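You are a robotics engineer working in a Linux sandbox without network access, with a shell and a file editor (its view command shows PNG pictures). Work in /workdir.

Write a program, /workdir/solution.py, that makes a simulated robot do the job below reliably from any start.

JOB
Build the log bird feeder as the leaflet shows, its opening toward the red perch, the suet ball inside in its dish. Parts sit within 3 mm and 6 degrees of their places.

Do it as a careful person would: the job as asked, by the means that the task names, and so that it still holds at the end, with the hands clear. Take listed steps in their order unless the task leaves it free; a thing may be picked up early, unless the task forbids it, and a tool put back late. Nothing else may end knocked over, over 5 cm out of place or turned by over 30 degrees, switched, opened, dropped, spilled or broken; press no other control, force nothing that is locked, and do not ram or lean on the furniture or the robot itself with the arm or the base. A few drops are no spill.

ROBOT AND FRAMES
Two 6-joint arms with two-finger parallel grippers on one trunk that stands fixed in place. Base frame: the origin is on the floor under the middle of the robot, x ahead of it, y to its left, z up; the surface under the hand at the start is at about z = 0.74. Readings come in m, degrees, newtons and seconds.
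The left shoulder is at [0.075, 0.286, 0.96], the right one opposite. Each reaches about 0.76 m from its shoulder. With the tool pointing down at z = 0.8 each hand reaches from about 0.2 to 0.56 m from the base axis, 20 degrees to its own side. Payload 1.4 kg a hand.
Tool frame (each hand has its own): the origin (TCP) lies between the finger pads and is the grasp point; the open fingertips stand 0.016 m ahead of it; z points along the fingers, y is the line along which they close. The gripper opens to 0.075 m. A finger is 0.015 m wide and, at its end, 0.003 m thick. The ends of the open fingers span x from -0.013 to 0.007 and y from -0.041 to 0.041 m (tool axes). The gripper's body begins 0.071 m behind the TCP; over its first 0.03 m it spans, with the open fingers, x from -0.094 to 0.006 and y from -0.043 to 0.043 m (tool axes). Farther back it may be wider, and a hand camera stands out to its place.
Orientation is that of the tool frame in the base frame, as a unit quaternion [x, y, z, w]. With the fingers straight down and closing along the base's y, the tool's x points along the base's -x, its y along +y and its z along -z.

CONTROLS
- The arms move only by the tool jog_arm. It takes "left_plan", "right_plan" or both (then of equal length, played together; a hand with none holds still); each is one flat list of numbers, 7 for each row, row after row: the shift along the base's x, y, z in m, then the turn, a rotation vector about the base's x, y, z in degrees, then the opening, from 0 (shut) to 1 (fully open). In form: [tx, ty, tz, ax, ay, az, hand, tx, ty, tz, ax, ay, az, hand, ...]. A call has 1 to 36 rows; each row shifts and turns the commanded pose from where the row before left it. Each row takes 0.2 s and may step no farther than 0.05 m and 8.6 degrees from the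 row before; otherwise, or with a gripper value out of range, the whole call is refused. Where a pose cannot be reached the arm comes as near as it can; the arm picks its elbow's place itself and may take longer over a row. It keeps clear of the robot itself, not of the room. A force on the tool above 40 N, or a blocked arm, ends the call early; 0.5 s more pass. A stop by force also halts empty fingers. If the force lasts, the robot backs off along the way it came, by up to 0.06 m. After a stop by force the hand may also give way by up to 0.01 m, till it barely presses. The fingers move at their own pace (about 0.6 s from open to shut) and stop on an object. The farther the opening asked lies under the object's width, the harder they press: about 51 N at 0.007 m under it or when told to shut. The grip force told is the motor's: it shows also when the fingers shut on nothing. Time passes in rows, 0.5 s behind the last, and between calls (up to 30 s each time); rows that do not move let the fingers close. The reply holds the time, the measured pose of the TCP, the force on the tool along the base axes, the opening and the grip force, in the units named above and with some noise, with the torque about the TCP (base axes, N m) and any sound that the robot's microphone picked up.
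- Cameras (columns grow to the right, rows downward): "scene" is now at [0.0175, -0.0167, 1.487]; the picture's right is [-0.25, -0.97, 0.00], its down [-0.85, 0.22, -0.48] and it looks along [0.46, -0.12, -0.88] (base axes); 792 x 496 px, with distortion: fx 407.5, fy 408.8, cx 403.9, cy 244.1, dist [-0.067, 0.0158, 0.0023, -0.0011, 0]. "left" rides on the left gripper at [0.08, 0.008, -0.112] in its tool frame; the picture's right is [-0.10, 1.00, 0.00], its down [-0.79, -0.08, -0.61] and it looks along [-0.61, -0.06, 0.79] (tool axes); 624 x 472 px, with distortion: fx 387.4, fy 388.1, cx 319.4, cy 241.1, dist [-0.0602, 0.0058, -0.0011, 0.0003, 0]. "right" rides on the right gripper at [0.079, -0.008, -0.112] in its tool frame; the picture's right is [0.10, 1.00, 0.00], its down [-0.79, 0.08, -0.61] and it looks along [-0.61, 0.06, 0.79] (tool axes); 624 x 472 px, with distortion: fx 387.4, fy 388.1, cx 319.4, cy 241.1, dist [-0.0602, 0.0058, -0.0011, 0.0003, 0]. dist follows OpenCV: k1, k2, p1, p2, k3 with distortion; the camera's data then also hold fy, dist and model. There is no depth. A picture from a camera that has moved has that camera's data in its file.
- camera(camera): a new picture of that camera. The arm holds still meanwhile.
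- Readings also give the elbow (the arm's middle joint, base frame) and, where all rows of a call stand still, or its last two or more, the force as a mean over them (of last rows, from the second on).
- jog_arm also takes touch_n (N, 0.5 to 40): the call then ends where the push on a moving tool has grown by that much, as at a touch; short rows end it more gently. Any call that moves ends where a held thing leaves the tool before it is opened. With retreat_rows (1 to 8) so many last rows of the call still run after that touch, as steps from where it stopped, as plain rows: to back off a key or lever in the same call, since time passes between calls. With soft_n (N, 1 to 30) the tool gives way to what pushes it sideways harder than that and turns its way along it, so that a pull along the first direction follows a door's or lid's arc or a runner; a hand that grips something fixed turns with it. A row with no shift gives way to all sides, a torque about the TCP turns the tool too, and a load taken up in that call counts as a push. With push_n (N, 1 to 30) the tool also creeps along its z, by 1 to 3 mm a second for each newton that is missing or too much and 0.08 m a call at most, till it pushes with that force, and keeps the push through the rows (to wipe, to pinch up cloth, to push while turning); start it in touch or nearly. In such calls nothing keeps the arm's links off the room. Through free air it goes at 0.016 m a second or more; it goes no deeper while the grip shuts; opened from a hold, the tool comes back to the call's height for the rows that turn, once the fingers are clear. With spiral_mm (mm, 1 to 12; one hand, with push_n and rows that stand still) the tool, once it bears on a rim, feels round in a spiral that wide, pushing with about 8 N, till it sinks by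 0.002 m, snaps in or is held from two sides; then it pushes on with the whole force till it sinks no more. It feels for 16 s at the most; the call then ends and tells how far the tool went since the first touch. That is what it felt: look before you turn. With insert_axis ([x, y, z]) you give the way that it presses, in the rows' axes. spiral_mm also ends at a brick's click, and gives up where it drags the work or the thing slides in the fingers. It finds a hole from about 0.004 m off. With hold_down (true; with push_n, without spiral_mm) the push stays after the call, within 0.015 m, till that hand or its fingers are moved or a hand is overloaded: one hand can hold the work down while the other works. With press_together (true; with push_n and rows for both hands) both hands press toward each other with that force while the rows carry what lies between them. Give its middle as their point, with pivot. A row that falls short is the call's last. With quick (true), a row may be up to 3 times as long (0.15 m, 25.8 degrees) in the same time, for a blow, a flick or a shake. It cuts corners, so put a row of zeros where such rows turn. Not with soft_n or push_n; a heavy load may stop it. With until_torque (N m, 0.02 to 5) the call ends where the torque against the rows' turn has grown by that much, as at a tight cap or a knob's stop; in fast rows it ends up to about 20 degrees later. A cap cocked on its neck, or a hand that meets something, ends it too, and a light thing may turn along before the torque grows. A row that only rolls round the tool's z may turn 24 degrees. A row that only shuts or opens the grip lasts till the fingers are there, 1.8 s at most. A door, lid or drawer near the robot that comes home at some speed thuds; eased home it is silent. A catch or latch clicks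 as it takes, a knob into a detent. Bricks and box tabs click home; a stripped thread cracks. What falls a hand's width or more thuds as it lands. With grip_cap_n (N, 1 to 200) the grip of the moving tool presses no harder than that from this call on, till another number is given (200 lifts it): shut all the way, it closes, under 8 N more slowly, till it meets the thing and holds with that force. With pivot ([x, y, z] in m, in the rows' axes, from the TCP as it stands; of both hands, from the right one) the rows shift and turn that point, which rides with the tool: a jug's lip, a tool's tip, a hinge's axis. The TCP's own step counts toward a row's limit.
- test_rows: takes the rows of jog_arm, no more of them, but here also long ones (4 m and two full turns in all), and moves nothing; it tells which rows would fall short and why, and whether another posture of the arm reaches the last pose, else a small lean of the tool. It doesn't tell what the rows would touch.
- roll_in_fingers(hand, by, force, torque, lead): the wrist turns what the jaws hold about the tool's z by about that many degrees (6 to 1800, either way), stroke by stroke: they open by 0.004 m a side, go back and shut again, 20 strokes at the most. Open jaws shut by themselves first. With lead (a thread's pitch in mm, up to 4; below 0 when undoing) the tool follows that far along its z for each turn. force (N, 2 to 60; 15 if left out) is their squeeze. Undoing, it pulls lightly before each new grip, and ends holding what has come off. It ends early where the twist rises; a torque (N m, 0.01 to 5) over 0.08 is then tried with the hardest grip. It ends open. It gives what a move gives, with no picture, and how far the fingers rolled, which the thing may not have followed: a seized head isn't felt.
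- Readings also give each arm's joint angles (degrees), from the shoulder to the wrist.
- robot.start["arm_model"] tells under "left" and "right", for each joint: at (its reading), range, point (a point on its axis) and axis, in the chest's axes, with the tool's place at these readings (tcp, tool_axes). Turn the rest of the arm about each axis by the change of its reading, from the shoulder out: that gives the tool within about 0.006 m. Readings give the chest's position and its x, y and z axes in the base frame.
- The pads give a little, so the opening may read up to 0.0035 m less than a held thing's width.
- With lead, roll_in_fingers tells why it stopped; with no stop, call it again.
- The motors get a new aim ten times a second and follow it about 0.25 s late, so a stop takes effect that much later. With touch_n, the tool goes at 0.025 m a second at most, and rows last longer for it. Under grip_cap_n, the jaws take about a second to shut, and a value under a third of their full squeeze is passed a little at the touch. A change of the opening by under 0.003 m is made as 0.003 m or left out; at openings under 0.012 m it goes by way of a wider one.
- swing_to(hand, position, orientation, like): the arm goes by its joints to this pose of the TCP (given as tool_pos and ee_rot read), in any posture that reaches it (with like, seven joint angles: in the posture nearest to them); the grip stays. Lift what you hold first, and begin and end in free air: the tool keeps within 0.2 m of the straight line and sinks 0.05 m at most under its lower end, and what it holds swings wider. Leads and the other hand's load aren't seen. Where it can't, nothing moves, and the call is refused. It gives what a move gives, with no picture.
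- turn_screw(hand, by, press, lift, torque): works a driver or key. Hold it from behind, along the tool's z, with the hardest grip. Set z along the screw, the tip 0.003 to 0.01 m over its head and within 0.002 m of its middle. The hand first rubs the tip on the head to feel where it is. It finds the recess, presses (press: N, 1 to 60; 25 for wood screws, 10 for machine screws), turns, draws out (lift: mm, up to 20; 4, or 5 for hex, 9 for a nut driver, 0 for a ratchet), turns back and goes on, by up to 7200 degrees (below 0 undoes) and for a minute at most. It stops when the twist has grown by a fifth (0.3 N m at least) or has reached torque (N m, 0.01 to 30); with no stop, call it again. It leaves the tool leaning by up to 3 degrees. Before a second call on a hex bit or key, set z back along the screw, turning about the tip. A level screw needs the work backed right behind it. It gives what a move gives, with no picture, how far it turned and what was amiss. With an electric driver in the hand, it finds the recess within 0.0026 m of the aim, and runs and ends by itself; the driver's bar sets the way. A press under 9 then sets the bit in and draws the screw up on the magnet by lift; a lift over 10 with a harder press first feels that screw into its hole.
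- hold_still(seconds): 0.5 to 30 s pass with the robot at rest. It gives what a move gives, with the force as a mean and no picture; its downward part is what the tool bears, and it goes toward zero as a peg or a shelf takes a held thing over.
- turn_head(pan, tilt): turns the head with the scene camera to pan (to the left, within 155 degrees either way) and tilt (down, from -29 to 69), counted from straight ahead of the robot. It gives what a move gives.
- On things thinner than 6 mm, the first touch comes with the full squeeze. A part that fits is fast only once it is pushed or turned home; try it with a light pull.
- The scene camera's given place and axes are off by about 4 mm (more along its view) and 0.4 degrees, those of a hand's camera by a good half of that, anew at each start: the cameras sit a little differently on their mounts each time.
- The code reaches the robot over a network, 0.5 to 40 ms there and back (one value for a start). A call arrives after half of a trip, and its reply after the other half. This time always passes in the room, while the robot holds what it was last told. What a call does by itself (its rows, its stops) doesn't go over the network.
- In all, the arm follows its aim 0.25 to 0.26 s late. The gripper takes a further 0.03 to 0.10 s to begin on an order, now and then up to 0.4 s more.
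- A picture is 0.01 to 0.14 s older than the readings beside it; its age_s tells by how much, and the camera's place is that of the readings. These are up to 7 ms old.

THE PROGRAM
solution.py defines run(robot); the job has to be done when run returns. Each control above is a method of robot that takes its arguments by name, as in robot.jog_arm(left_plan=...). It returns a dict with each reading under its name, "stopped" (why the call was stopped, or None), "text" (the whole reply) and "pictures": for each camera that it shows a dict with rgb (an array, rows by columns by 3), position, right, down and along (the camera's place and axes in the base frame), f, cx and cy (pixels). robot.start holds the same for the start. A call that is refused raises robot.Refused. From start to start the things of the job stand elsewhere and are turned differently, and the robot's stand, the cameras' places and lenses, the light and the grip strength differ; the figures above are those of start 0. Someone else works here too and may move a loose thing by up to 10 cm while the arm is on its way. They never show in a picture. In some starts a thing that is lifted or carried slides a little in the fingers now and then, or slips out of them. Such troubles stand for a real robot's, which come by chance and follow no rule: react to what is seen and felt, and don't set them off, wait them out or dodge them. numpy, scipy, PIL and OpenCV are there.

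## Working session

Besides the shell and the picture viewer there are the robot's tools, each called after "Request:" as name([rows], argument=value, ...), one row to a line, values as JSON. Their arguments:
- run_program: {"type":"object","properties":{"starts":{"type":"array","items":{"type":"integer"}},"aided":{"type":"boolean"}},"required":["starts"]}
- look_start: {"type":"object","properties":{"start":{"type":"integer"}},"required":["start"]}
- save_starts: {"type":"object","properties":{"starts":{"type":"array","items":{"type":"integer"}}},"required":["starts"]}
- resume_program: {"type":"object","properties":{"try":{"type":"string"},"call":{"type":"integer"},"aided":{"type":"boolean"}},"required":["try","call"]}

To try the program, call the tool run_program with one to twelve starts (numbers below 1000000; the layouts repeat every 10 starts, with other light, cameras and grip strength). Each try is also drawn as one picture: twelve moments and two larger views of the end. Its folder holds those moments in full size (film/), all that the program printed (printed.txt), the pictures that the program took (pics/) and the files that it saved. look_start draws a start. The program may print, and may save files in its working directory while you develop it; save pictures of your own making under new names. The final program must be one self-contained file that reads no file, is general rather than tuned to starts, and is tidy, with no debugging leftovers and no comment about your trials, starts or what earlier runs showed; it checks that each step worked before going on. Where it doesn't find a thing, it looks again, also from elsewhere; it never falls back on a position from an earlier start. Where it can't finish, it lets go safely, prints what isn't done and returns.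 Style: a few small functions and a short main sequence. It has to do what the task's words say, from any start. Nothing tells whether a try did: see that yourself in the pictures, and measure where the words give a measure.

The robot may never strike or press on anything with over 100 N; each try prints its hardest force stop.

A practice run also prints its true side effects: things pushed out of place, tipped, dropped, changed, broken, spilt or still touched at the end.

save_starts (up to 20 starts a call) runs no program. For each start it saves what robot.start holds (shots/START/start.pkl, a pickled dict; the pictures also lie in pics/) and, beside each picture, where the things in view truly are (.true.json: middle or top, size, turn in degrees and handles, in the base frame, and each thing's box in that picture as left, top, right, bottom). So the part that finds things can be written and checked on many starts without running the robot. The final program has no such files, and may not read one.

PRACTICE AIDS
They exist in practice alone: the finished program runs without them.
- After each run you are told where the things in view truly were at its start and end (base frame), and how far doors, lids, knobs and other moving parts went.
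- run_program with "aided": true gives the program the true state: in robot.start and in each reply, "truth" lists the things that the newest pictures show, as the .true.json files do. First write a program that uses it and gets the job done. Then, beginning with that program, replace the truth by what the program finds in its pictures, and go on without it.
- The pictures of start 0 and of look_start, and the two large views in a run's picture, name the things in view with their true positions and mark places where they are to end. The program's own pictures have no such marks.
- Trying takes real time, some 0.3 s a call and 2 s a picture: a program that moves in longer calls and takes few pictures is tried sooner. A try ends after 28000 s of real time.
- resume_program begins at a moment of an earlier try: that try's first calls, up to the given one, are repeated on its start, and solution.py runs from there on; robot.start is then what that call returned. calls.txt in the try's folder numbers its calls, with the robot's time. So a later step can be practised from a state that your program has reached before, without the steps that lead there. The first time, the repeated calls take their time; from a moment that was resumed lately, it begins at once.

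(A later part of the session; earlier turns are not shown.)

```bash
cd /workdir; cat src/d_vision.py src/dd_search.py
```

```text
# ---------------------------------------------------------------- fitting shapes to pictures

class Body:
    """A frame that may hang on a parent frame and may have a shape."""

    def __init__(self, local, kind=None, parent=None):
        self.local, self.kind, self.shape, self.parent = local, kind, SHAPES.get(kind), parent
        self.prior = None

    @property
    def world(self):
        return self.parent.world @ self.local if self.parent else self.local

    def chain(self):
        return [self] + (self.parent.chain() if self.parent else [])

    def attach(self, parent):
        self.local, self.parent = inverse(parent.world) @ self.world if parent else self.world, parent


class View:
    """A picture with its lens, the frame of its camera and the likely material of each pixel."""

    def __init__(self, picture, camera):
        self.camera = camera
        self.focal = np.array([picture["f"], picture.get("fy", picture["f"])])
        self.centre = np.array([picture["cx"], picture["cy"]])
        self.dist = np.array(picture.get("dist", np.zeros(5)), float)
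        self.rgb = cv2.GaussianBlur(np.asarray(picture["rgb"], np.float32), (0, 0), 0.6)
        self.size = np.array(self.rgb.shape[1::-1])
        self.chances = material_chances(self.rgb)

    def pixels(self, seen):
        """Pixels of points that are given in the camera's axes."""
        depth = np.maximum(seen[..., 2], 0.01)
        x, y = np.clip(seen[..., 0] / depth, -1.8, 1.8), np.clip(seen[..., 1] / depth, -1.8, 1.8)
        k1, k2, p1, p2, k3 = self.dist
        r2 = x * x + y * y
        gain = 1 + r2 * (k1 + r2 * (k2 + r2 * k3))
        return np.stack([x * gain + 2 * p1 * x * y + p2 * (r2 + 2 * x * x),
                         y * gain + 2 * p2 * x * y + p1 * (r2 + 2 * y * y)], -1) * self.focal + self.centre

    def project(self, points):
        return self.pixels(apply(inverse(self.camera.world), points))

    def rays(self, pixels):
        flat = cv2.undistortPoints(((pixels - self.centre) / self.focal)[:, None], np.eye(3), self.dist)[:, 0]
        return unit(np.c_[flat, np.ones(len(flat))]) @ self.camera.world[:3, :3].T

    def holds(self, pixels, margin=3):
        return ((pixels > margin) & (pixels < self.size - 1 - margin)).all(-1)

    def chance(self, pixels, material):
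        u, v = (np.clip(pixels[..., i] + 0.5, 0, self.size[i] - 1).astype(int) for i in (0, 1))
        return self.chances[v, u, material]

    def cast(self, rays, bodies):
        """Distance, material and index of the body (-1: the table) that each ray meets first."""
        eye = self.camera.world[:3, 3]
        distance = (TABLE_Z - eye[2]) / np.minimum(rays[:, 2], -1e-3)
        material, owner = np.full(len(rays), CLOTH), np.full(len(rays), -1)
        for i, body in enumerate(bodies):
            T = body.world
            d, m = body.shape.cast((eye - T[:3, 3]) @ T[:3, :3], rays @ T[:3, :3])
            hit = d < distance
            distance[hit], material[hit], owner[hit] = d[hit], m[hit], i
        return distance, material, owner


class Outline:
    """The edge points of some bodies that a view should show, with the material on either side."""

    def __init__(self, view, bodies, screens=()):
        self.view, self.bodies = view, bodies
        eye = view.camera.world[:3, 3]
        rows = np.vstack([self.facing(view, body, i) for i, body in enumerate(bodies)])
        self.keep(rows)
        points, along = self.placed()
        rays, far = unit(points - eye), length(points - eye)
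        out = unit(np.cross(along, rays)) / view.focal[0]
        probes = np.vstack([rays + 0.3 * out, rays - 2 * out, rays + 2 * out])
        distance, material, owner = (a.reshape(3, -1) for a in view.cast(probes, [*bodies, *screens]))
        free = distance > far - 2 * MM - 6 * far / view.focal[0]
        clear = free[0] & free[2] & (material[1] == self.inner)
        clear &= np.where(self.rim, free[1] | (owner[1] == self.owner), free[1] & (material[2] == self.inner))
        self.keep(rows[clear])
        self.outer, self.slack = material[2][clear], 1.1 + 0.3 * MM * view.focal[0] / far[clear]

    @staticmethod
    def facing(view, body, index):
        s, T = body.shape, body.world
        rays = unit(s.points - apply(inverse(T), view.camera.world[:3, 3]))
        front_a, front_b = (rays * s.face_a).sum(1) < 0, (rays * s.face_b).sum(1) < 0
        bend, rim = (s.face_a * s.face_b).sum(1), front_a != front_b
        corner, out = s.face_a + s.face_b, unit(np.cross(s.along, rays))
        sign = np.where((out * corner).sum(1) < 0, -1, 1)[:, None]
        rounded = np.where(rim[:, None], out * sign, unit(corner)) - corner / (1 + bend[:, None])
        use = np.where(rim, s.radius >= 0, front_a & (bend < 0.7)) & view.holds(view.project(apply(T, s.points)))
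        apart = s.face_a - s.face_b
        brighter = np.sign((apart * out * sign).sum(1) * s.radius) * (apart @ T[2, :3]) * ~rim
        return np.c_[s.points + s.radius[:, None] * rounded, s.along * sign * np.linalg.det(T), s.spacing, s.material, rim,
                     np.full(len(rim), index), brighter][use]

    def keep(self, rows):
        self.points, self.along, self.spacing, self.brighter = rows[:, :3], rows[:, 3:6], rows[:, 6], rows[:, 10]
        self.inner, self.rim, self.owner = rows[:, 7].astype(int), rows[:, 8] > 0, rows[:, 9].astype(int)

    def placed(self):
        T = np.array([b.world for b in self.bodies])[self.owner]
        return (np.einsum("nij,nj->ni", T[:, :3, :3], self.points) + T[:, :3, 3],
                np.einsum("nij,nj->ni", T[:, :3, :3], self.along))

    def search(self, reach):
        """Looks across each edge point, up to reach pixels, for the picture's edge."""
        view, (points, along) = self.view, self.placed()
        at = view.project(points)
        run = view.project(points + along * self.spacing[:, None]) - at
        tangent = unit(run)
        self.normal = np.c_[tangent[:, 1], -tangent[:, 0]]
        steps = np.arange(-reach - 3, reach + 4)
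        line = at[:, None] + steps[:, None] * self.normal[:, None]
        if not len(at):
            self.found, self.weight, self.extent = at, np.zeros(0), np.zeros(0)
            return
        colour = sum(cv2.remap(view.rgb, (line + k * tangent[:, None]).astype(np.float32), None, cv2.INTER_LINEAR,
                               borderMode=cv2.BORDER_REPLICATE) for k in (-1, 0, 1)) / 3
        slope = length(colour[:, 2:] - colour[:, :-2])
        before, here, after = slope[:, 1:-3], slope[:, 2:-2], slope[:, 3:-1]
        own = view.chance(line, self.inner[:, None])
        inside, outside = np.maximum(own[:, :-6], own[:, 1:-5]), np.minimum(own[:, 6:], own[:, 5:-1])
        border = (self.inner != self.outer)[:, None]
        fitting = (0.1 + inside) * (0.1 + np.where(border, 1 - outside, outside)) / 1.21
        rise = np.sign((colour[:, 4:-2] - colour[:, 2:-4]).sum(2))
        fitting *= np.where(rise * self.brighter[:, None] < -0.5, 0.25, 1)
        quality = here ** 2 / (here ** 2 + 14 ** 2) * fitting * (here >= before) * (here > after)
        rows = np.arange(len(at))
        best = (quality * here ** 0.5 * np.exp(-(steps[3:-3] / (reach + 1)) ** 2)).argmax(1)
        a, b, c = before[rows, best], here[rows, best], after[rows, best]
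        fine = np.clip((c - a) / (2 * (2 * b - a - c) + 1e-6), -0.5, 0.5)
        self.found = at + (best - reach + fine)[:, None] * self.normal
        self.extent = np.minimum(length(run) / 6, 1) * np.where(border[:, 0], 1, 0.4)
        self.weight = quality[rows, best] * self.extent

    def misses(self):
        return ((self.found - self.view.project(self.placed()[0])) * self.normal).sum(1)

    def jacobian(self, free):
        """How each edge point moves across its edge, in pixels, with the steps of the free bodies."""
        view, points = self.view, self.placed()[0]
        at = view.project(points)
        pull = np.stack([((view.project(points + e) - at) * self.normal).sum(1) for e in np.eye(3) * 1e-5], 1) / 1e-5
        blocks = []
        for body in free:
            T = body.world
            sign = np.array([int(body in b.chain()) for b in self.bodies])[self.owner] - (body in view.camera.chain())
            local = pull @ T[:3, :3] * sign[:, None]
            blocks += [local, np.cross((points - T[:3, 3]) @ T[:3, :3], local)]
        return np.hstack(blocks)

    def support(self, bodies):
        """The share of these bodies' edges that the picture bears out, and how much edge there is."""
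        mine = np.isin(self.owner, [i for i, b in enumerate(self.bodies) if b in bodies])
        amount = self.extent[mine].sum()
        return (self.weight * (np.abs(self.misses()) < self.slack))[mine].sum() / (amount + 1e-6), amount


def fit(views, bodies, priors, reaches=(6, 3, 2), screens=()):
    """Moves the frames in priors {body: (local pose, covariance)} until the bodies' edges match the views."""
    free = list(priors)
    stiffness = block_diag(*[np.linalg.inv(priors[b][1]) for b in free])
    for reach in reaches:
        outlines = [Outline(view, bodies, screens) for view in views]
        for scale in (reach / 2, reach / 3):
            for outline in outlines:
                outline.search(reach)
            J = np.vstack([o.jacobian(free) for o in outlines])
            miss = np.concatenate([o.misses() for o in outlines])
            trust = np.concatenate([o.weight for o in outlines]) / 0.7 ** 2
            strain = np.concatenate([offset(priors[b][0], b.local) for b in free])
            step = np.zeros(len(strain))
            for _ in range(5):
                weighted = J.T * (trust / (1 + ((miss - J @ step) / scale) ** 2))
                information = weighted @ J + stiffness
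                step = np.linalg.solve(information, weighted @ miss - stiffness @ strain)
            for body, part in zip(free, step.reshape(-1, 6)):
                body.local = body.local @ nudge(part)
    doubt = np.linalg.inv(information)
    return outlines, {b: doubt[6 * i:6 * i + 6, 6 * i:6 * i + 6] for i, b in enumerate(free)}


def align_roughly(view, bodies, mover, covariance, screens=()):
    """Searches widely for the step of one frame that lays the bodies' surfaces on pixels of their materials."""
    dice = np.random.default_rng(0)
    grid = np.mgrid[-60:view.size[0] + 60:7, -60:view.size[1]:7].reshape(2, -1).T.astype(float)
    rays = view.rays(grid)
    distance, material, owner = view.cast(rays, bodies)
    layout = material.reshape(len(np.unique(grid[:, 0])), -1).astype(np.uint8)
    close = cv2.morphologyEx(layout, cv2.MORPH_GRADIENT, np.ones((7, 7))).ravel() > 0
    hidden = view.cast(rays, screens)[0] < distance
    use = dice.permutation(np.flatnonzero(close & (distance < 1)))[:500]
    if len(use) < 20:
        return
    depth = np.where(owner < 0, 9, distance).reshape(layout.shape).astype(np.float32)
    depth = np.where(owner < 0, cv2.erode(depth, np.ones((9, 9))).ravel(), distance)
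    points = view.camera.world[:3, 3] + rays[use] * depth[use, None]
    T, sign = mover.world, -1 if mover in view.camera.chain() else 1
    at = view.project(points)
    flow = np.array([view.project(apply(T @ nudge(sign * e) @ inverse(T), points)) - at for e in np.eye(6) * 1e-4])
    hidden = cv2.dilate(hidden.reshape(layout.shape).astype(np.uint8), np.ones((2, 2))) > 0
    root = np.linalg.cholesky(covariance)
    best, cloud = np.zeros((1, 6)), np.eye(6) * 1.3 ** 2
    for count in (2500, 900, 600, 500, 400, 400):
        tries = np.vstack([best, best[dice.integers(len(best), size=count)]
                           + dice.multivariate_normal(np.zeros(6), cloud, count)])
        pixels = (at + np.tensordot(tries @ root.T, flow, 1) / 1e-4).astype(np.float32)
        u, v = (np.clip((pixels[..., i] + 63.5) / 7, 0, layout.shape[i] - 1).astype(int) for i in (0, 1))
        gain = np.where(view.holds(pixels) & ~hidden[u, v], np.log(0.1 + view.chance(pixels, material[use])), -0.6)
        best = tries[np.argsort((tries ** 2).sum(1) * 1.5 - gain.sum(1))[:25]]
        cloud = np.cov(best.T) * 0.5 + np.eye(6) * 1e-4
    mover.local = mover.local @ nudge(root @ best[0])


def refit(views, part, mover, covariance, screens, guesses=()):
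    """Searches widely for a pose of one part that matches the views clearly better, and tells whether there is one."""
    def rated(start, reaches=(12, 5, 3, 2), freedom=1):
        mover.local = start
        outlines, _ = fit(views, [part], {mover: (first, covariance * freedom)}, reaches, screens)
        return sum((share - 0.1) * amount for share, amount in (o.support([part]) for o in outlines)), mover.local

    first = mover.local
    to_beat = rated(first, (2,), 1e-4)[0]
    align_roughly(views[0], [part], mover, covariance, screens)
    results = [rated(start) for start in (mover.local, first, *guesses)]
    mover.local = max(results, key=itemgetter(0))[1]
    within = inverse(mover.world) @ part.world
    results += [rated(start) for start in mover.local @ within @ shift(np.array([-14, -9, -4, 4, 9, 14]) * MM) @ inverse(within)]
    score, best = max(results, key=itemgetter(0))
    mover.local = best if score > 1.1 * to_beat + 1.5 else first
    return mover.local is best
# ---------------------------------------------------------------- finding things on the table

def on_plane(view, pixels, height=0.0):
    eye, rays = view.camera.world[:3, 3], view.rays(np.asarray(pixels, float))
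    return eye + rays * ((TABLE_Z + height - eye[2]) / np.minimum(rays[:, 2], -0.05))[:, None]


def cloth_outline(view):
    cloth = cv2.morphologyEx((view.chances[..., CLOTH] > 0.7).astype(np.uint8), cv2.MORPH_OPEN, np.ones((7, 7)))
    return cv2.convexHull(np.argwhere(cloth.T).astype(np.int32))[:, 0]


class Search:
    """Finds things in a view by the pixels that their surfaces would cover; each pixel serves one thing only."""

    def __init__(self, view, known):
        self.view, self.known, self.dice = view, list(known), np.random.default_rng(0)
        self.gains = view.chances - 0.2 - 0.6 * view.chances[..., [CLOTH]]
        self.gains[[0, -1]] = self.gains[:, [0, -1]] = -0.05
        for body in known:
            self.strike(body)

    def keep_within(self, outline):
        self.gains[cv2.fillConvexPoly(np.zeros(self.gains.shape[:2], np.uint8), outline, 1) == 0] = -0.05

    def strike(self, body):
        corners = self.view.project(apply(body.world, body.shape.corners))
        low, high = (np.clip(c, 0, self.view.size).astype(int) for c in (corners.min(0) - 3, corners.max(0) + 4))
        if (high > low).all():
            pixels = np.mgrid[low[0]:high[0], low[1]:high[1]].T
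            owner = self.view.cast(self.view.rays(pixels.reshape(-1, 2).astype(float)), [body])[2]
            covered = cv2.dilate((owner == 0).reshape(pixels.shape[:2]).astype(np.uint8), np.ones((3, 3)))
            self.gains[low[1]:high[1], low[0]:high[0]][covered > 0] = -0.05

    def score(self, shape, T):
        """The gain of each pose, and the area that it shows."""
        seen = (inverse(self.view.camera.world) @ T).astype(np.float32)
        spots = apply(seen, shape.spots.astype(np.float32))
        toward = -(unit(spots.mean(1, keepdims=True)) @ seen[:, :3, :3])[:, 0]
        areas = np.maximum(toward @ shape.spot_normals.T, 0) * shape.spot_area / spots[..., 2] ** 2
        u, v = np.moveaxis(np.clip(self.view.pixels(spots) + 0.5, 0, self.view.size - 1).astype(int), -1, 0)
        return (self.gains[v, u, shape.spot_materials] * areas).sum(1), areas.sum(1)

    def guesses(self, kind, rest, near=None):
        """Gain, kind and pose of the best matches for a thing that rests in the given way."""
        shape, dice = SHAPES[kind], self.dice
        seeds = np.argwhere(cv2.blur(self.gains[..., shape.materials[0]], (3, 3)).T > 0.35)
        if len(seeds) < 5:
            return []
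        middle, radius = apply(rest, shape.middle), length(shape.high - shape.low) / 2
        centred = shift(-middle[0], -middle[1]) @ rest
        pixels = dice.choice(seeds, 4000) if near is None else near + dice.normal(0, 3, (500, 2))
        tries = np.c_[on_plane(self.view, pixels, middle[2])[:, :2], dice.uniform(0, 360, len(pixels))][None]
        for step, count in ((0.25, 60), (0.15, 60), (0.1, 40), (0.06, 25), (0.03, 15), (0.015, 15), (0, 15)):
            gain = self.score(shape, on_table(*tries.reshape(-1, 3).T) @ centred)[0].reshape(tries.shape[:2])
            order = np.argsort(-gain.max(0))[:count]
            best, gain = tries[gain.argmax(0)[order], order], gain.max(0)[order]
            scatter = dice.normal(size=(12, count, 3)) * dice.random((12, count, 3)) * [radius, radius, 1 / DEG] * step
            tries = np.vstack([best[None], best + scatter])
        apart = length((best[:, None] - best) / [0.008, 0.008, 10]) > 1
        return [(gain[i], kind, on_table(*best[i]) @ centred) for i in range(len(best)) if apart[i, :i].all()][:3]

    def judged(self, kind, T):
        """Fits a guess to the picture's edges and rates it."""
        body = Body(T, kind)
        outline = fit([self.view], [body], {body: (T, flat_spread(T, 8, 8))}, (4, 2), self.known)[0][0]
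        (gain,), (area,) = self.score(body.shape, body.local[None])
        share = outline.support([body])[0]
        return gain * share * np.interp(T[2, 2], (-1, 0, 1), (0.6, 0.88, 1)), share > 0.35 and gain > 0.15 * area, body

    def find(self, kinds):
        """Finds as many as it can of some things that share a colour."""
        kinds, found = list(kinds), []
        for _ in range(len(kinds) + 2):
            guesses = [guess for kind in dict.fromkeys(kinds) for guess in self.guesses(kind, np.eye(4))]
            if not guesses:
                break
            _, kind, T = max(guesses, key=itemgetter(0))
            near = self.view.project(apply(T, SHAPES[kind].middle))
            guesses = [guess for guess in guesses if guess[1] == kind]
            guesses += [guess for kind in dict.fromkeys(kinds) for rest in rests(kind) for guess in self.guesses(kind, rest, near)[:1]]
            _, sure, body = max((self.judged(kind, T) for _, kind, T in guesses), key=itemgetter(0))
            self.strike(body)
            if sure:
                kinds.remove(body.kind)
                found.append(body)
                self.known.append(body)
        return found


def rests(kind):
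    """The ways in which a thing can lie on the table."""
    turns = {"stub": [("x", 90), ("y", 90)], "roof": [("x", 164), ("x", 211)], "dish": [("x", 180)], "turret": [("x", 87)],
             "ball": [], "base": [], "leaflet": []}.get(kind, [("x", 90)])
    return [shift(z=-apply(T, SHAPES[kind].corners)[:, 2].min()) @ T for T in [np.eye(4), *(turn(*t) for t in turns)]]


def flat_spread(T, mm, degrees):
    """Covariance of a step that keeps a thing on the table."""
    axes = block_diag(T[:3, :3], T[:3, :3])
    return axes.T @ spread([mm, mm, 0.05], [0.03, 0.03, degrees]) @ axes
```

```bash
cd /workdir; cat src/e_kinematics.py src/f_arm.py
```

```text
# ---------------------------------------------------------------- kinematics (joint angles in radians, in batches)

UPPER_ARM, FOREARM, ELBOW_BEND = 0.264, math.hypot(0.245, 0.06), math.atan2(0.06, 0.245)
WRIST_LINK, WRIST_TO_TCP = 0.074, np.array([0.044, 0, 0.1663])
JOINT_LOW = np.array([-120, -60, 18, -86, -86, -116]) * DEG
JOINT_HIGH = np.array([120, 114, 160, 86, 86, 116]) * DEG
LINKS = [(shift(), 2), (shift(0.02), 1), (shift(z=UPPER_ARM) @ turn("y", -90), 1),
         (shift(0.245, 0, 0.06) @ turn("y", -90), 1), (shift(z=-WRIST_LINK), 0), (shift(), 2)]


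def joint_frames(q):
    """The frames of the six joints and of the tool, seen from the shoulder."""
    T, frames = np.eye(4), []
    for (link, axis), angle in zip(LINKS, np.moveaxis(np.asarray(q), -1, 0)):
        i, j = (axis + 1) % 3, (axis + 2) % 3
        R = np.tile(np.eye(4), (*np.shape(angle), 1, 1))
        R[..., i, i] = R[..., j, j] = np.cos(angle)
        R[..., j, i], R[..., i, j] = np.sin(angle), -np.sin(angle)
        T = T @ link @ R
        frames.append(T)
    return frames + [T @ DOWN @ pose(WRIST_TO_TCP)]


def forward(q):
    return joint_frames(q)[-1]


def backward(T):
    """Joint angles for tool poses seen from the shoulder; the arm comes out stretched where they are out of reach."""
    x, y, z = np.moveaxis(T[..., :3, 3] - T[..., :3, :3] @ WRIST_TO_TCP, -1, 0)
    swing = np.arctan2(y, x)
    c, s = np.cos(swing)[..., None], np.sin(swing)[..., None]
    M = T[..., :3, :3] @ DOWN[:3, :3]
    ahead, aside = c * M[..., 0, :] + s * M[..., 1, :], c * M[..., 1, :] - s * M[..., 0, :]
    pitch = np.arctan2(ahead[..., 2], M[..., 2, 2])
    out, up = np.hypot(x, y) - 0.02 + WRIST_LINK * np.sin(pitch), z + WRIST_LINK * np.cos(pitch)
    cosine = (out ** 2 + up ** 2 - UPPER_ARM ** 2 - FOREARM ** 2) / (2 * UPPER_ARM * FOREARM)
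    bend = np.arccos(np.clip(cosine, -1, math.cos(5 * DEG)))
    lift = np.arctan2(out, up) - np.arctan2(FOREARM * np.sin(bend), UPPER_ARM + FOREARM * cosine)
    return np.stack([swing, lift, bend + ELBOW_BEND, pitch + math.pi - lift - bend - ELBOW_BEND,
                     np.arcsin(np.clip(-aside[..., 2], -1, 1)), np.arctan2(aside[..., 0], aside[..., 1])], -1)


def jacobian(q):
    """The tool's step, in its own axes, for each joint's turn."""
    *frames, tool = joint_frames(q)
    axes = np.array([F[:3, axis] for F, (_, axis) in zip(frames, LINKS)])
    levers = np.array([tool[:3, 3] - F[:3, 3] for F in frames])
    return np.c_[np.cross(axes, levers) @ tool[:3, :3], axes @ tool[:3, :3]].T


def weight_levers(q):
    """The lever (m) that the hand's weight has about each joint."""
    *frames, tool = joint_frames(q)
    middle = tool[..., :3, :] @ [-0.035, 0, -0.1, 1]
    return np.stack([np.cross(middle - F[..., :3, 3], F[..., :3, axis])[..., 2]
                     for F, (_, axis) in zip(frames, LINKS)], -1)
# ---------------------------------------------------------------- one arm

MOUNTS = {side: nudge(np.r_[np.multiply(place, MM), np.multiply(lean, DEG)]) for side, place, lean in (
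    ("left", (79.45, 7.85, -111.88), (-28.44, -31.35, 91.77)),
    ("right", (80.54, -8.78, -111.35), (-30.57, -27.72, 81.09)))}
FULL_OPENING = 0.075
PINCH = shift(0.001, 0, 0.008)
JOINT_FRICTION = np.array([0.1, 0.3, 0.3, 0.5, 0.6, 0.45]) * DEG

# How far the true arm may be from its readings: the shoulder's place, each joint's zero, its sag and its play
# under the hand's weight, the tool's place, and a rest that holds for nearby postures only.
ERROR_SIZES = np.sqrt(np.r_[spread(10, 1).diagonal(), (np.array([1.5, 1.5, 2, 3.5, 3, 3]) * DEG) ** 2,
                            (np.array([0.01, 1.5, 2, 4, 4, 4]) * DEG) ** 2,
                            (np.array([0.01, 0.01, 0.01, 0.5, 0.5, 0.4]) * DEG) ** 2,
                            spread(1.5, 0.4).diagonal(), spread(1.5, 0.45).diagonal()])


class Trouble(Exception):
    """A step did not go as planned."""


def camera_pose(picture):
    axes = np.array([picture[name] for name in ("right", "down", "along")]).T
    return pose(picture["position"], Rotation.from_matrix(axes).as_matrix())


class Arm:
    """Moves one arm by joint angles and learns from its camera where the hand truly is."""

    def __init__(self, robot, side):
        self.robot, self.side = robot, side
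        self.shoulder = shift(0.06, 0.3 * SIDE[side], robot.start["chest position"][2])
        self.errors, self.doubt = np.zeros((6, 6)), np.diag(ERROR_SIZES ** 2)
        self.forearm, self.wrist, self.hand = (Body(np.eye(4), kind) for kind in ("forearm", "wrist", "palm"))
        self.camera = Body(MOUNTS[side], None, self.hand)
        self.fingers = [Body(np.eye(4), "finger", self.hand) for _ in range(2)]
        self.bodies = [self.forearm, self.wrist, self.hand, *self.fingers]
        self.pinch = Body(PINCH, None, self.hand)
        self.held, self.grip, self.lag = None, FULL_OPENING, JOINT_FRICTION
        self.read(robot.start)
        self.aim = self.seen_at = self.q

    def read(self, reply):
        tool = pose(reply[self.side + "_tool_pos"], Rotation.from_quat(reply[self.side + "_ee_rot"]).as_matrix())
        self.q, self.opening = backward(inverse(self.shoulder) @ tool), reply[self.side + "_opening"]
        self.force = np.array(reply[self.side + "_wrist_force"])
        self.forearm.local, self.wrist.local, self.hand.local = self.links_at(self.q)
        for finger, sign in zip(self.fingers, (1, -1)):
            finger.local = np.diag([1, sign, 1, 1]) @ shift(y=self.opening / 2)

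    def loads(self, q):
        levers = weight_levers(q)
        return np.stack([np.ones_like(levers), levers, np.tanh(levers / 0.008)], -2)

    def links_at(self, q):
        """The true poses of forearm, wrist and tool at these readings."""
        frames = joint_frames(q + (self.loads(q) * self.errors[1:4]).sum(-2))
        return self.shoulder @ nudge(self.errors[0]) @ [frames[2], frames[3], frames[6] @ nudge(self.errors[4:].sum(0))]

    def tool_at(self, q):
        return self.links_at(q)[2]

    def true_angles(self, T):
        return backward(inverse(self.shoulder @ nudge(self.errors[0])) @ T @ inverse(nudge(self.errors[4:].sum(0))))

    def angles_for(self, T):
        """The readings at which the tool truly has these poses, or comes near them."""
        q = self.true_angles(T)
        return np.clip(q - (self.loads(q - self.errors[1]) * self.errors[1:4]).sum(-2), JOINT_LOW, JOINT_HIGH)

    def sensitivity(self):
        T, J = forward(self.q), jacobian(self.q)
        back = T[:3, :3].T
        carried = np.block([[back, back @ np.cross(T[:3, 3], np.eye(3))], [0 * back, back]])
        return np.hstack([carried, *(J * load for load in self.loads(self.q)), np.eye(6), np.eye(6)])

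    def expect(self):
        """The pose that the hand should have now, and its covariance."""
        kept = np.r_[np.ones(30), np.full(6, 0.9 * math.exp(-length(self.q - self.seen_at) / 0.6))]
        self.errors[5] *= kept[-1]
        self.doubt = self.doubt * np.outer(kept, kept) + np.diag((1 - kept ** 2) * ERROR_SIZES ** 2)
        self.seen_at, self.hand.local, H = self.q, self.tool_at(self.q), self.sensitivity()
        return self.hand.local, H @ self.doubt @ H.T

    def learn(self, doubt):
        """Takes over the hand's pose as a fit has left it."""
        H, seen = self.sensitivity(), self.hand.local
        before = H @ self.doubt @ H.T
        gain = self.doubt @ H.T @ np.linalg.inv(before)
        for _ in range(3):
            self.errors += (gain @ offset(self.tool_at(self.q), seen)).reshape(6, 6)
        self.doubt -= gain @ (before - doubt) @ gain.T

    def held_pose(self):
        return self.pinch.local @ self.held.local

    def picture(self):
        picture = self.robot.camera(camera=self.side)["pictures"][self.side]
        self.q = backward(inverse(self.shoulder) @ camera_pose(picture) @ inverse(MOUNTS[self.side]))
        return View(picture, self.camera)

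    def find_fingers(self):
        """Measures how the camera sits on its mount."""
        view = self.picture()
        view.chances[..., METAL] += view.chances[..., SLATE]
        fit([view], self.fingers, {self.camera: (MOUNTS[self.side], spread([1.5, 1.5, 3], 0.25))}, (20, 10, 5, 3), [self.hand])

    def follow(self, path, pace=1.0, **options):
        """Goes straight from one set of joint angles to the next, at that share of the greatest speed."""
        rows = []
        for (a, b), share in zip(itertools.pairwise([self.aim, *path]), np.broadcast_to(pace, len(path))):
            fine = self.steps(a, b, 20)
            most = max(length(fine[:, :3]).max() / 0.045, length(fine[:, 3:]).max() / 8, np.abs(b - a).max() / 4)
            rows += list(self.steps(a, b, max(1, math.ceil(20 * most / share))))
        self.aim = path[-1]
        for part in np.array_split(np.c_[rows, np.full(len(rows), self.grip / FULL_OPENING)], math.ceil(len(rows) / 36)):
            reply = self.robot.jog_arm(**{self.side + "_plan": part.ravel().tolist()}, **options)
            self.read(reply)
            if reply["stopped"]:
                self.aim = self.q
                raise Trouble(f"the {self.side} arm stopped: {reply['stopped']}")
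            if self.held and self.empty():
                raise Trouble(f"the {self.held.kind} has slipped out of the fingers")

    def empty(self):
        return self.opening < 0.0025

    @staticmethod
    def steps(a, b, count):
        T = forward(np.linspace(a, b, count + 1))
        turns = Rotation.from_matrix(T[1:, :3, :3] @ T[:-1, :3, :3].transpose(0, 2, 1))
        return np.c_[np.diff(T[:, :3, 3], axis=0), turns.as_rotvec(degrees=True)]

    def line(self, start, goal):
        step = offset(start, goal)
        shares = np.linspace(0, 1, 2 + int(length(step[:3]) / 0.007))
        return self.angles_for(np.array([start @ nudge(step * share) for share in shares]))

    def glide(self, goal, start=None, via=(), pace=0.2):
        """Moves the tool straight. From a given start, all joints first take up their play, so the stroke repeats well."""
        q = self.line(self.hand.world if start is None else start, goal)
        moving = np.abs(q[-1] - q[0]) > 0.7 * JOINT_FRICTION
        self.lag = np.where(moving, np.sign(q[-1] - q[0]) * JOINT_FRICTION, self.lag)
        run_up = [] if start is None else [*via, q[0] - 2.5 * self.lag, q[0] - 2.5 * self.lag, q[0] + self.lag]
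        self.follow([*run_up, *(q[1:] + self.lag)], [0.8] * len(run_up) + [pace] * (len(q) - 1))

    def set_grip(self, opening, **options):
        self.grip = min(opening, FULL_OPENING)
        self.follow([self.aim], **options)
```

```bash
cd /workdir; cat src/g_plan.py
```

```text
# ---------------------------------------------------------------- ways to hold the parts

Holds = namedtuple("Holds", "tools width cost")
PAD = np.array(box((-5, 1, 7), [0], (2, 8, 14))) * MM
ACROSS = {"x": turn("z", 90), "y": np.eye(4), "z": turn("x", 90)}

# The axis along which the fingers close, the width there, and the box in which they may pinch (mm).
FACES = {
    "cross": [("y", 18, (-70, 0, 7), (70, 0, 25)), ("z", 32, (-28, -5, 16), (28, 5, 16))],
    "long": [("y", 18, (-90, 0, 7), (90, 0, 25)), ("z", 32, (-48, -5, 16), (48, 5, 16))],
    "stub": [("y", 18, (-25, 0, 7), (25, 0, 25)), ("x", 50, (0, -10, 3), (0, 10, 29)),
             ("z", 32, (16, -5, 16), (21, 5, 16)), ("z", 32, (-21, -5, 16), (-16, 5, 16))],
    "gable": [("y", 18, (-70, 0, 12), (70, 0, 34)), ("z", 49, (-1, -5, 24.5), (1, 5, 24.5))],
    "ridge": [("y", 14, (-105, 0, 12), (105, 0, 24)), ("z", 30, (-50, -5, 15), (50, 5, 15))],
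    "roof": [("y", 12, (-95, -13, 16), (95, -13, 21)), ("z", 6, (78, -42, 3), (100, 42, 3)),
             ("z", 6, (-100, -42, 3), (-78, 42, 3))],
    "turret": [("y", 28, (-8, 0, 24), (8, 0, 38))],
    "dish": [("y", 54, (-3, 0, 16), (3, 0, 20))],
    "ball": [("y", 40, (-1, 0, 21), (1, 0, 22))],
}


def symmetries(kind):
    count = {"roof": 1, "turret": 4, "dish": 24, "ball": 24}.get(kind, 2)
    turns = turn("z", np.arange(count) * 360 / count)
    flipped = turns @ shift(z=0.032) @ turn("x", 180)
    return np.vstack([turns, flipped]) if kind in ("cross", "long", "stub") else turns


def hold_cost(kind, tools, width):
    """Good holds are central, cover the pads, and leave the part in the camera's view and clear of the hand."""
    shape = SHAPES[kind]
    inside = shape.gaps(apply(tools, PAD).reshape(-1, 3)).min(1).reshape(len(tools), -1) < 0
    cover = np.ones(len(tools)) if kind in ("turret", "dish") else inside.mean(1)
    x, y, z = np.moveaxis(apply(inverse(tools), shape.points[::1 + len(shape.points) // 300]) / MM, -1, 0)
    under_finger = (z < 18) & (x < 12) & (x > -12 + 0.85 * (z - 16))
    struck = (z < -50) | (under_finger & (np.abs(y) > width / MM / 2 + 1.5))
    unseen = (x - 80 > -0.14 * (z + 112)).any(1)
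    lever = length((tools @ PINCH)[:, :3, 3] - shape.middle)
    return np.where(struck.any(1) | (cover < 0.3), np.inf, 4 * (1 - cover) ** 2 + (lever / 0.06) ** 2 + 0.6 * unseen)


@functools.cache
def holds_of(kind, count=2500):
    dice, found = np.random.default_rng(0), []
    for axis, width, low, high in FACES[kind]:
        tools = (dice.choice(symmetries(kind), count) @ shift(*dice.uniform(low, high, (count, 3)).T * MM) @ ACROSS[axis]
                 @ turn("y", dice.uniform(0, 360, count)) @ turn("z", dice.choice([0, 180], count)) @ inverse(PINCH))
        found.append((tools, np.full(count, width * MM), hold_cost(kind, tools, width * MM)))
    holds = Holds(*map(np.concatenate, zip(*found)))
    return cheapest(holds, holds.cost, len(holds.cost))


def cheapest(options, cost, count):
    """The possible options at a new cost; of too many, the cheaper ones and some others."""
    order = np.argsort(cost)[:np.isfinite(cost).sum()]
    if len(order) > count:
        order = order[np.unique((np.linspace(0, 0.85, count) ** 3 * (len(order) - count)).astype(int) + np.arange(count))]
    return type(options)(*(field[order] for field in options._replace(cost=cost)))


# ---------------------------------------------------------------- room to move

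def thinned(points, spacing):
    kept, room = [], np.full(len(points), np.inf)
    while room.max() > spacing:
        kept.append(points[room.argmax()])
        room = np.minimum(room, length(points - kept[-1]))
    return np.array(kept)


FINGER_POINTS = np.vstack([SHAPES["finger"].corners, thinned(SHAPES["finger"].points[SHAPES["finger"].points[:, 2] > -0.03], 0.005),
                           thinned(SHAPES["finger"].points, 0.016)])
PALM_POINTS = thinned(np.vstack([SHAPES["palm"].corners, SHAPES["palm"].points]), 0.016)


def hand_points(opening):
    finger = FINGER_POINTS + np.multiply.outer(opening / 2, [0, 1, 0])[..., None, :]
    return np.concatenate([finger, finger * [1, -1, 1], np.broadcast_to(PALM_POINTS, (*np.shape(opening), *PALM_POINTS.shape))], -2)


class Ground:
    """Height maps of the table and what stands on it, grown by three margins."""
    CELL, CORNER, SIZE, MARGINS = 0.002, np.array([-0.4, -1.1]), np.array([750, 1100]), (0.002, 0.006, 0.014)

    def __init__(self, table, bodies):
        x, y = np.ogrid[:self.SIZE[0], :self.SIZE[1]]
        x, y = x * self.CELL + self.CORNER[0], y * self.CELL + self.CORNER[1]
        (near, right), (far, left) = table.min(0), table.max(0)
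        over_table = (x > max(near, 0.16)) & (x < far) & (y > right - 0.03) & (y < left + 0.03)
        height = np.where(over_table, 0, np.where(np.hypot(x - 0.06, np.abs(y) - 0.3) < 0.47, 0.9, 2)).astype(np.float32)
        for body in bodies:
            low, patch = self.patch(body.kind, body.world.tobytes())
            window = height[low[0]:low[0] + patch.shape[0], low[1]:low[1] + patch.shape[1]]
            np.maximum(window, patch, out=window)
        self.maps = []
        for margin in self.MARGINS:
            brush = cv2.getStructuringElement(cv2.MORPH_ELLIPSE, (2 * round(margin / self.CELL) + 1,) * 2)
            self.maps.append(np.maximum(cv2.dilate(height, brush) + margin * 0.7, TABLE_Z + 0.002 + margin / 4))

    @classmethod
    def cells(cls, points):
        return np.clip((points[..., :2] - cls.CORNER) / cls.CELL + 0.5, 0, cls.SIZE - 1).astype(int)

    @classmethod
    @functools.lru_cache(100)
    def patch(cls, kind, placing):
        T, shape = np.frombuffer(placing).reshape(4, 4), SHAPES[kind]
        cells = cls.cells(apply(T, shape.corners))
        low, high = cells.min(0), cells.max(0) + 1
        grid = np.moveaxis(np.mgrid[low[0]:high[0], low[1]:high[1]], 0, -1) * cls.CELL + cls.CORNER - T[:2, 3]
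        rays = np.c_[grid.reshape(-1, 2) / 50, np.full(grid.size // 2, -1)]
        distance = shape.cast(50 * T[2, :3], rays @ T[:3, :3])[0]
        return low, (T[2, 3] + 50 - distance).reshape(grid.shape[:2])

    def depths(self, points):
        """For each margin, how deep the deepest of each set of points lies in the ground."""
        cells = self.cells(points) @ [self.SIZE[1], 1]
        return np.array([(height.take(cells) - points[..., 2]).max(-1) for height in self.maps])

    def crowding(self, points):
        tight, close, near = self.depths(points)
        return np.where(tight > 0.002, np.inf, np.maximum(tight, 0) / 0.0004 + 1.5 * np.clip(close / 0.006, 0, 1) + 0.4 * np.clip(near / 0.006, 0, 1))


def strain(arm, tools):
    """Grows as the arm nears full stretch or a joint's end."""
    q = arm.true_angles(tools)
    bent = np.minimum(q[..., 2], q[..., 2] - arm.errors[1, 2] + 2 * DEG) / DEG
    room = np.minimum(q - arm.errors[1] - JOINT_LOW, JOINT_HIGH - q + arm.errors[1]) / DEG
    room[..., 2] = np.where(bent < 90, 90, room[..., 2])
    cost = (np.maximum(48 - bent, 0) / 20) ** 2 + ((np.maximum(12 - room, 0) / 8) ** 2).sum(-1)
    return np.where((bent > 20) & (room > 1).all(-1), cost, np.inf)


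def effort(arm, tools, opening, ground, rise=0.035):
    """The cost of coming down into these tool poses."""
    cost = strain(arm, tools)
    for chunk in np.array_split(np.argwhere(np.isfinite(cost)), 1 + np.isfinite(cost).sum() // 2000):
        at = tuple(chunk.T)
        cost[at] = np.maximum(cost[at], strain(arm, shift(z=rise) @ tools[at])) + 1 + tools[at][:, 2, 2]
        cost[at] += ground.crowding(apply(tools[at], hand_points(np.broadcast_to(opening, cost.shape)[at])))
    return cost


def way_to(arm, goal, ground):
    """A short chain of postures that takes the arm, and what it holds, over everything to the goal."""
    points = hand_points(max(arm.grip, arm.opening))[::2]
    if arm.held:
        points = np.vstack([points, apply(arm.held_pose(), arm.held.shape.spots[:60])])

    def raised(q):
        high = np.r_[q[0], np.array([5, 88, 55, 0]) * DEG, q[5]]
        return np.array([q + share * (high - q) - [0, lift * DEG, 0, 0, 0, 0] for share, lift in (
            (0, 0), (0.15, 0), (0.3, 0), (0.6, 0), (1, 0), (0, 4), (0, 9), (0, 18), (0.25, 9), (0.5, 14))])

    def cost(a, b):
        _, wrist, tool = arm.links_at(np.linspace(a, b, 16 + int(np.abs(b - a).max() * 10)))
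        tight, _, near = ground.depths(np.concatenate([apply(tool, points), apply(wrist, SHAPES["wrist"].corners)], -2))
        span = length((b - a) * [1, 1, 0.7, 0.5, 0.4, 0.3])
        return span * (1 + (3000 * np.maximum(tight, 0) + 200 * np.maximum(near + 0.015, 0)).mean(0))

    ups, downs = raised(arm.aim), raised(goal)
    total = cost(arm.aim, ups)[:, None] + cost(ups[:, None], downs) + cost(downs, goal)
    i, j = np.unravel_index(total.argmin(), total.shape)
    return [ups[i]] * bool(i) + [downs[j]] * bool(j) + [goal]


# ---------------------------------------------------------------- planning a part's journey

Picks = namedtuple("Picks", "tools width cost approach opening")
Leg = namedtuple("Leg", "cost action arm hold target taker_hold", defaults=[None] * 5)
RELEASE_GAP, RELEASE_HEIGHT = 0.009, 0.002


def picks_of(part, arm, ground, skews=4):
    """The holds that an arm can take on a lying part, also with the fingers askew where it is far away."""
    holds, dice = holds_of(part.kind), np.random.default_rng(0)
    placed = part.world @ holds.tools
    index = np.repeat(np.flatnonzero((placed[:, 2, 2] < -0.35) & (np.abs(placed[:, 2, 1]) < 0.6)), skews + 2)
    lean, twist = dice.uniform(-1, 1, (2, len(index))) * [[35], [50]] * (np.arange(len(index)) % (skews + 2) > 1)
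    lean, twist = lean * dice.random(len(index)) ** 2, twist * dice.random(len(index)) ** 0.5 * (part.kind != "dish")
    pinches = placed[index] @ PINCH
    level = unit(np.cross(pinches[:, :3, 1], [0, 0, 1])) * lean[:, None] * DEG
    pinches[:, :3, :3] = turn("z", twist)[:, :3, :3] @ Rotation.from_rotvec(level).as_matrix() @ pinches[:, :3, :3]
    gap = dice.uniform(8, 26, len(index)) + np.hypot(lean, twist) * dice.uniform(0.3, 1, len(index))
    opening, tools = np.minimum(holds.width[index] + gap * MM, FULL_OPENING), pinches @ inverse(PINCH)
    cost = holds.cost[index] + effort(arm, tools, opening, ground) + 3 * (lean != 0) + (lean / 10) ** 2 + (twist / 15) ** 2
    return cheapest(Picks(holds.tools[index], holds.width[index], cost, inverse(part.world) @ tools, opening), cost, 300)


def seat_costs(kind, seat, arm, holds, ground):
    """For each hold the least cost of setting the part in its seat, and the part's pose for that."""
    leans = np.array([0, -2.5, 2.5, -5, 5, -8, 8] if kind in ("long", "ridge") else [0])
    seat = seat @ shift(z=0.007 if kind == "ball" else RELEASE_HEIGHT)
    poses = (seat @ shift(z=0.007) @ turn("x", leans)[:, None] @ shift(z=-0.007) @ symmetries(kind)).reshape(-1, 4, 4)
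    cost = 1.5 * effort(arm, poses[:, None] @ holds.tools, holds.width + RELEASE_GAP, ground, 0.025)
    cost += np.repeat(np.abs(leans) / 2.5, len(symmetries(kind)))[:, None]
    cost += 2 * (1 + (poses[:, None] @ holds.tools @ arm.camera.local)[..., 2, 2]) ** 2
    return cost.min(0), poses[cost.argmin(0)]


def free_places(kind, ground, count=120):
    """Upright poses for a part on bare table within easy reach, with a cost for being hemmed in."""
    dice, shape = np.random.default_rng(0), SHAPES[kind]
    x, y = dice.uniform(0.24, 0.52, 3000), np.clip(dice.normal(0, dice.choice([0.06, 0.3], 3000)), -0.55, 0.55)
    places = on_table(x, y, dice.uniform(0, 360, len(x)))
    rims = [apply(places, shape.spots * [1, 1, 0] + shape.spot_normals * [room, room, 0] + [0, 0, 0.01]) for room in (0.004, 0.025)]
    touching, hemmed = (ground.depths(rim)[2] > 0 for rim in rims)
    return places[~touching][:count], 0.5 * hemmed[~touching][:count]


def meeting_costs(arm, holds, meetings, ground):
    tools = meetings[:, None] @ holds.tools
    own_side = SIDE[arm.side] * apply(tools, [-WRIST_TO_TCP])[..., 0, 1]
    return effort(arm, tools, holds.width, ground, 0) + (np.maximum(0.12 - own_side, 0) / 0.04) ** 2


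def clash_costs(first, second):
    """Grows as two hands on one part, or on their ways to it, come close to each other."""
    points = hand_points(np.minimum(second.width + 0.025, FULL_OPENING))[:, ::2]
    points = np.concatenate([points - [0, 0, back] for back in (0, 0.03, 0.06)], 1)
    gaps = []
    for tool, width in zip(first.tools, first.width):
        seen = apply(inverse(tool) @ second.tools, points).reshape(-1, 3)
        beside = np.c_[seen[:, 0], np.maximum(np.abs(seen[:, 1]) - width / 2 - 0.008, 0.002), seen[:, 2]]
        gap = np.minimum(SHAPES["palm"].gaps(seen).min(1) - 0.008, SHAPES["finger"].gaps(beside).min(1))
        gaps.append(gap.reshape(len(points), -1).min(1))
    return np.where(np.greater(gaps, 0.005), (0.012 / np.maximum(gaps, 0.005)) ** 2, np.inf)


class Journey:
    """Chooses the next leg for a part: into its seat, onto a handier place on the table, or to the other hand."""

    def __init__(self, kind, seat, arms, ground):
        self.kind, self.seat, self.arms, self.ground = kind, seat, arms, ground

    def places(self):
        return free_places(self.kind, self.ground)

    @functools.cache
    def last_holds(self, arm):
        """The holds with which an arm can seat the part; without a seat, the good ones."""
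        holds = holds_of(self.kind)
        holds = cheapest(holds, holds.cost, 24000 // len(symmetries(self.kind)))
        if self.seat is None:
            return cheapest(holds, np.where(holds.tools[:, 2, 2] < -0.8, holds.cost, np.inf), 40)
        return cheapest(holds, holds.cost + seat_costs(self.kind, self.seat, arm, holds, self.ground)[0], 40)

    def table_costs(self, arm, holds):
        """The cost of each place (and each way up, for logs) with each hold."""
        places, crowding = self.places
        ways = symmetries(self.kind)[::1 + len(symmetries(self.kind)) // 6]
        cost = effort(arm, places[:, None, None] @ ways[:, None] @ holds.tools, holds.width + 0.016, self.ground)
        return cost.min(1) + crowding[:, None] + holds.cost, places[:, None] @ ways[cost.argmin(1)]

    def to_seat(self, arm, holds):
        if self.seat is None:
            return Leg(np.inf)
        cost, poses = seat_costs(self.kind, self.seat, arm, holds, self.ground)
        i = (cost + holds.cost).argmin()
        return Leg(cost[i] + holds.cost[i], "seat", arm, one_of(holds, i), poses[i])

    def onward_costs(self):
        return np.hstack([self.table_costs(arm, self.last_holds(arm))[0] for arm in self.arms]).min(1, initial=25)

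    def to_table(self, arm, holds):
        holds = cheapest(holds, holds.cost, 30)
        cost, poses = self.table_costs(arm, holds)
        cost += 2 + self.onward_costs[:, None]
        place, i = np.unravel_index(cost.argmin(), cost.shape)
        return Leg(cost[place, i], "table", arm, one_of(holds, i), poses[place, i])

    def to_other_hand(self, arm, holds):
        taker, dice = next(other for other in self.arms if other is not arm), np.random.default_rng(0)
        holds, wanted = cheapest(holds, holds.cost, 30), self.last_holds(taker)
        if not len(wanted.cost):
            wanted = Journey(self.kind, None, self.arms, self.ground).last_holds(taker)
            wanted = wanted._replace(cost=wanted.cost + 4 + self.onward_costs.min())
        meetings = shift(dice.uniform(0.34, 0.5, 500), 0, dice.uniform(0.9, 1.04, 500))
        meetings[:, :3, :3] = Rotation.random(500, 0).as_matrix()
        meetings = meetings @ pose(-SHAPES[self.kind].middle)
        cost = ((meeting_costs(arm, holds, meetings, self.ground) + holds.cost)[:, :, None] + clash_costs(holds, wanted)
                + (meeting_costs(taker, wanted, meetings, self.ground) + wanted.cost)[:, None] + 6)
        meeting, i, j = np.unravel_index(cost.argmin(), cost.shape)
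        return Leg(cost[meeting, i, j], "hand", arm, one_of(holds, i), meetings[meeting], one_of(wanted, j))

    def next_leg(self, options):
        """The best leg from any of these (arm, holds)."""
        best = Leg(np.inf)
        for plan, good_enough in ((self.to_seat, 5), (self.to_table, 14), (self.to_other_hand, 0)):
            legs = [plan(arm, holds) for arm, holds in options if len(holds.cost)]
            best = min([best, *legs], key=lambda leg: leg.cost)
            if best.cost < good_enough:
                break
        return best


def one_of(options, index):
    return type(options)(*(field[index] for field in options))


def in_house(x, y, z, yaw=0):
    return shift(x * MM, y * MM, z * MM) @ turn("z", yaw)


FRONT_ROOF = in_house(0, -35.75, 140.1) @ turn("x", ROOF_PITCH) @ shift(y=-0.015)

# The leaflet's steps: each part, its seat on the base (the perch is at -y) and how deep it engages (mm).
Step = namedtuple("Step", "kind seat depth")
STEPS = [Step(kind, seat, depth * MM) for kind, seat, depth in [
    ("dish", in_house(0, 0, 22), 7), ("ball", in_house(0, 0, 26), 20),
    ("cross", in_house(-65, 0, 33, 90), 14), ("cross", in_house(65, 0, 33, 90), 14),
    ("long", in_house(0, 45, 51), 14), ("stub", in_house(-65, -45, 51), 14), ("stub", in_house(65, -45, 51), 14),
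    ("cross", in_house(-65, 0, 69, 90), 14), ("cross", in_house(65, 0, 69, 90), 14),
    ("long", in_house(0, 45, 87), 14), ("long", in_house(0, -45, 87), 14),
    ("gable", in_house(-65, 0, 105, 90), 14), ("gable", in_house(65, 0, 105, 90), 14),
    ("ridge", in_house(0, 0, 138), 16),
    ("roof", turn("z", 180) @ FRONT_ROOF, 12), ("roof", FRONT_ROOF, 12),
    ("turret", in_house(0, 0, 168), 14),
]]
```

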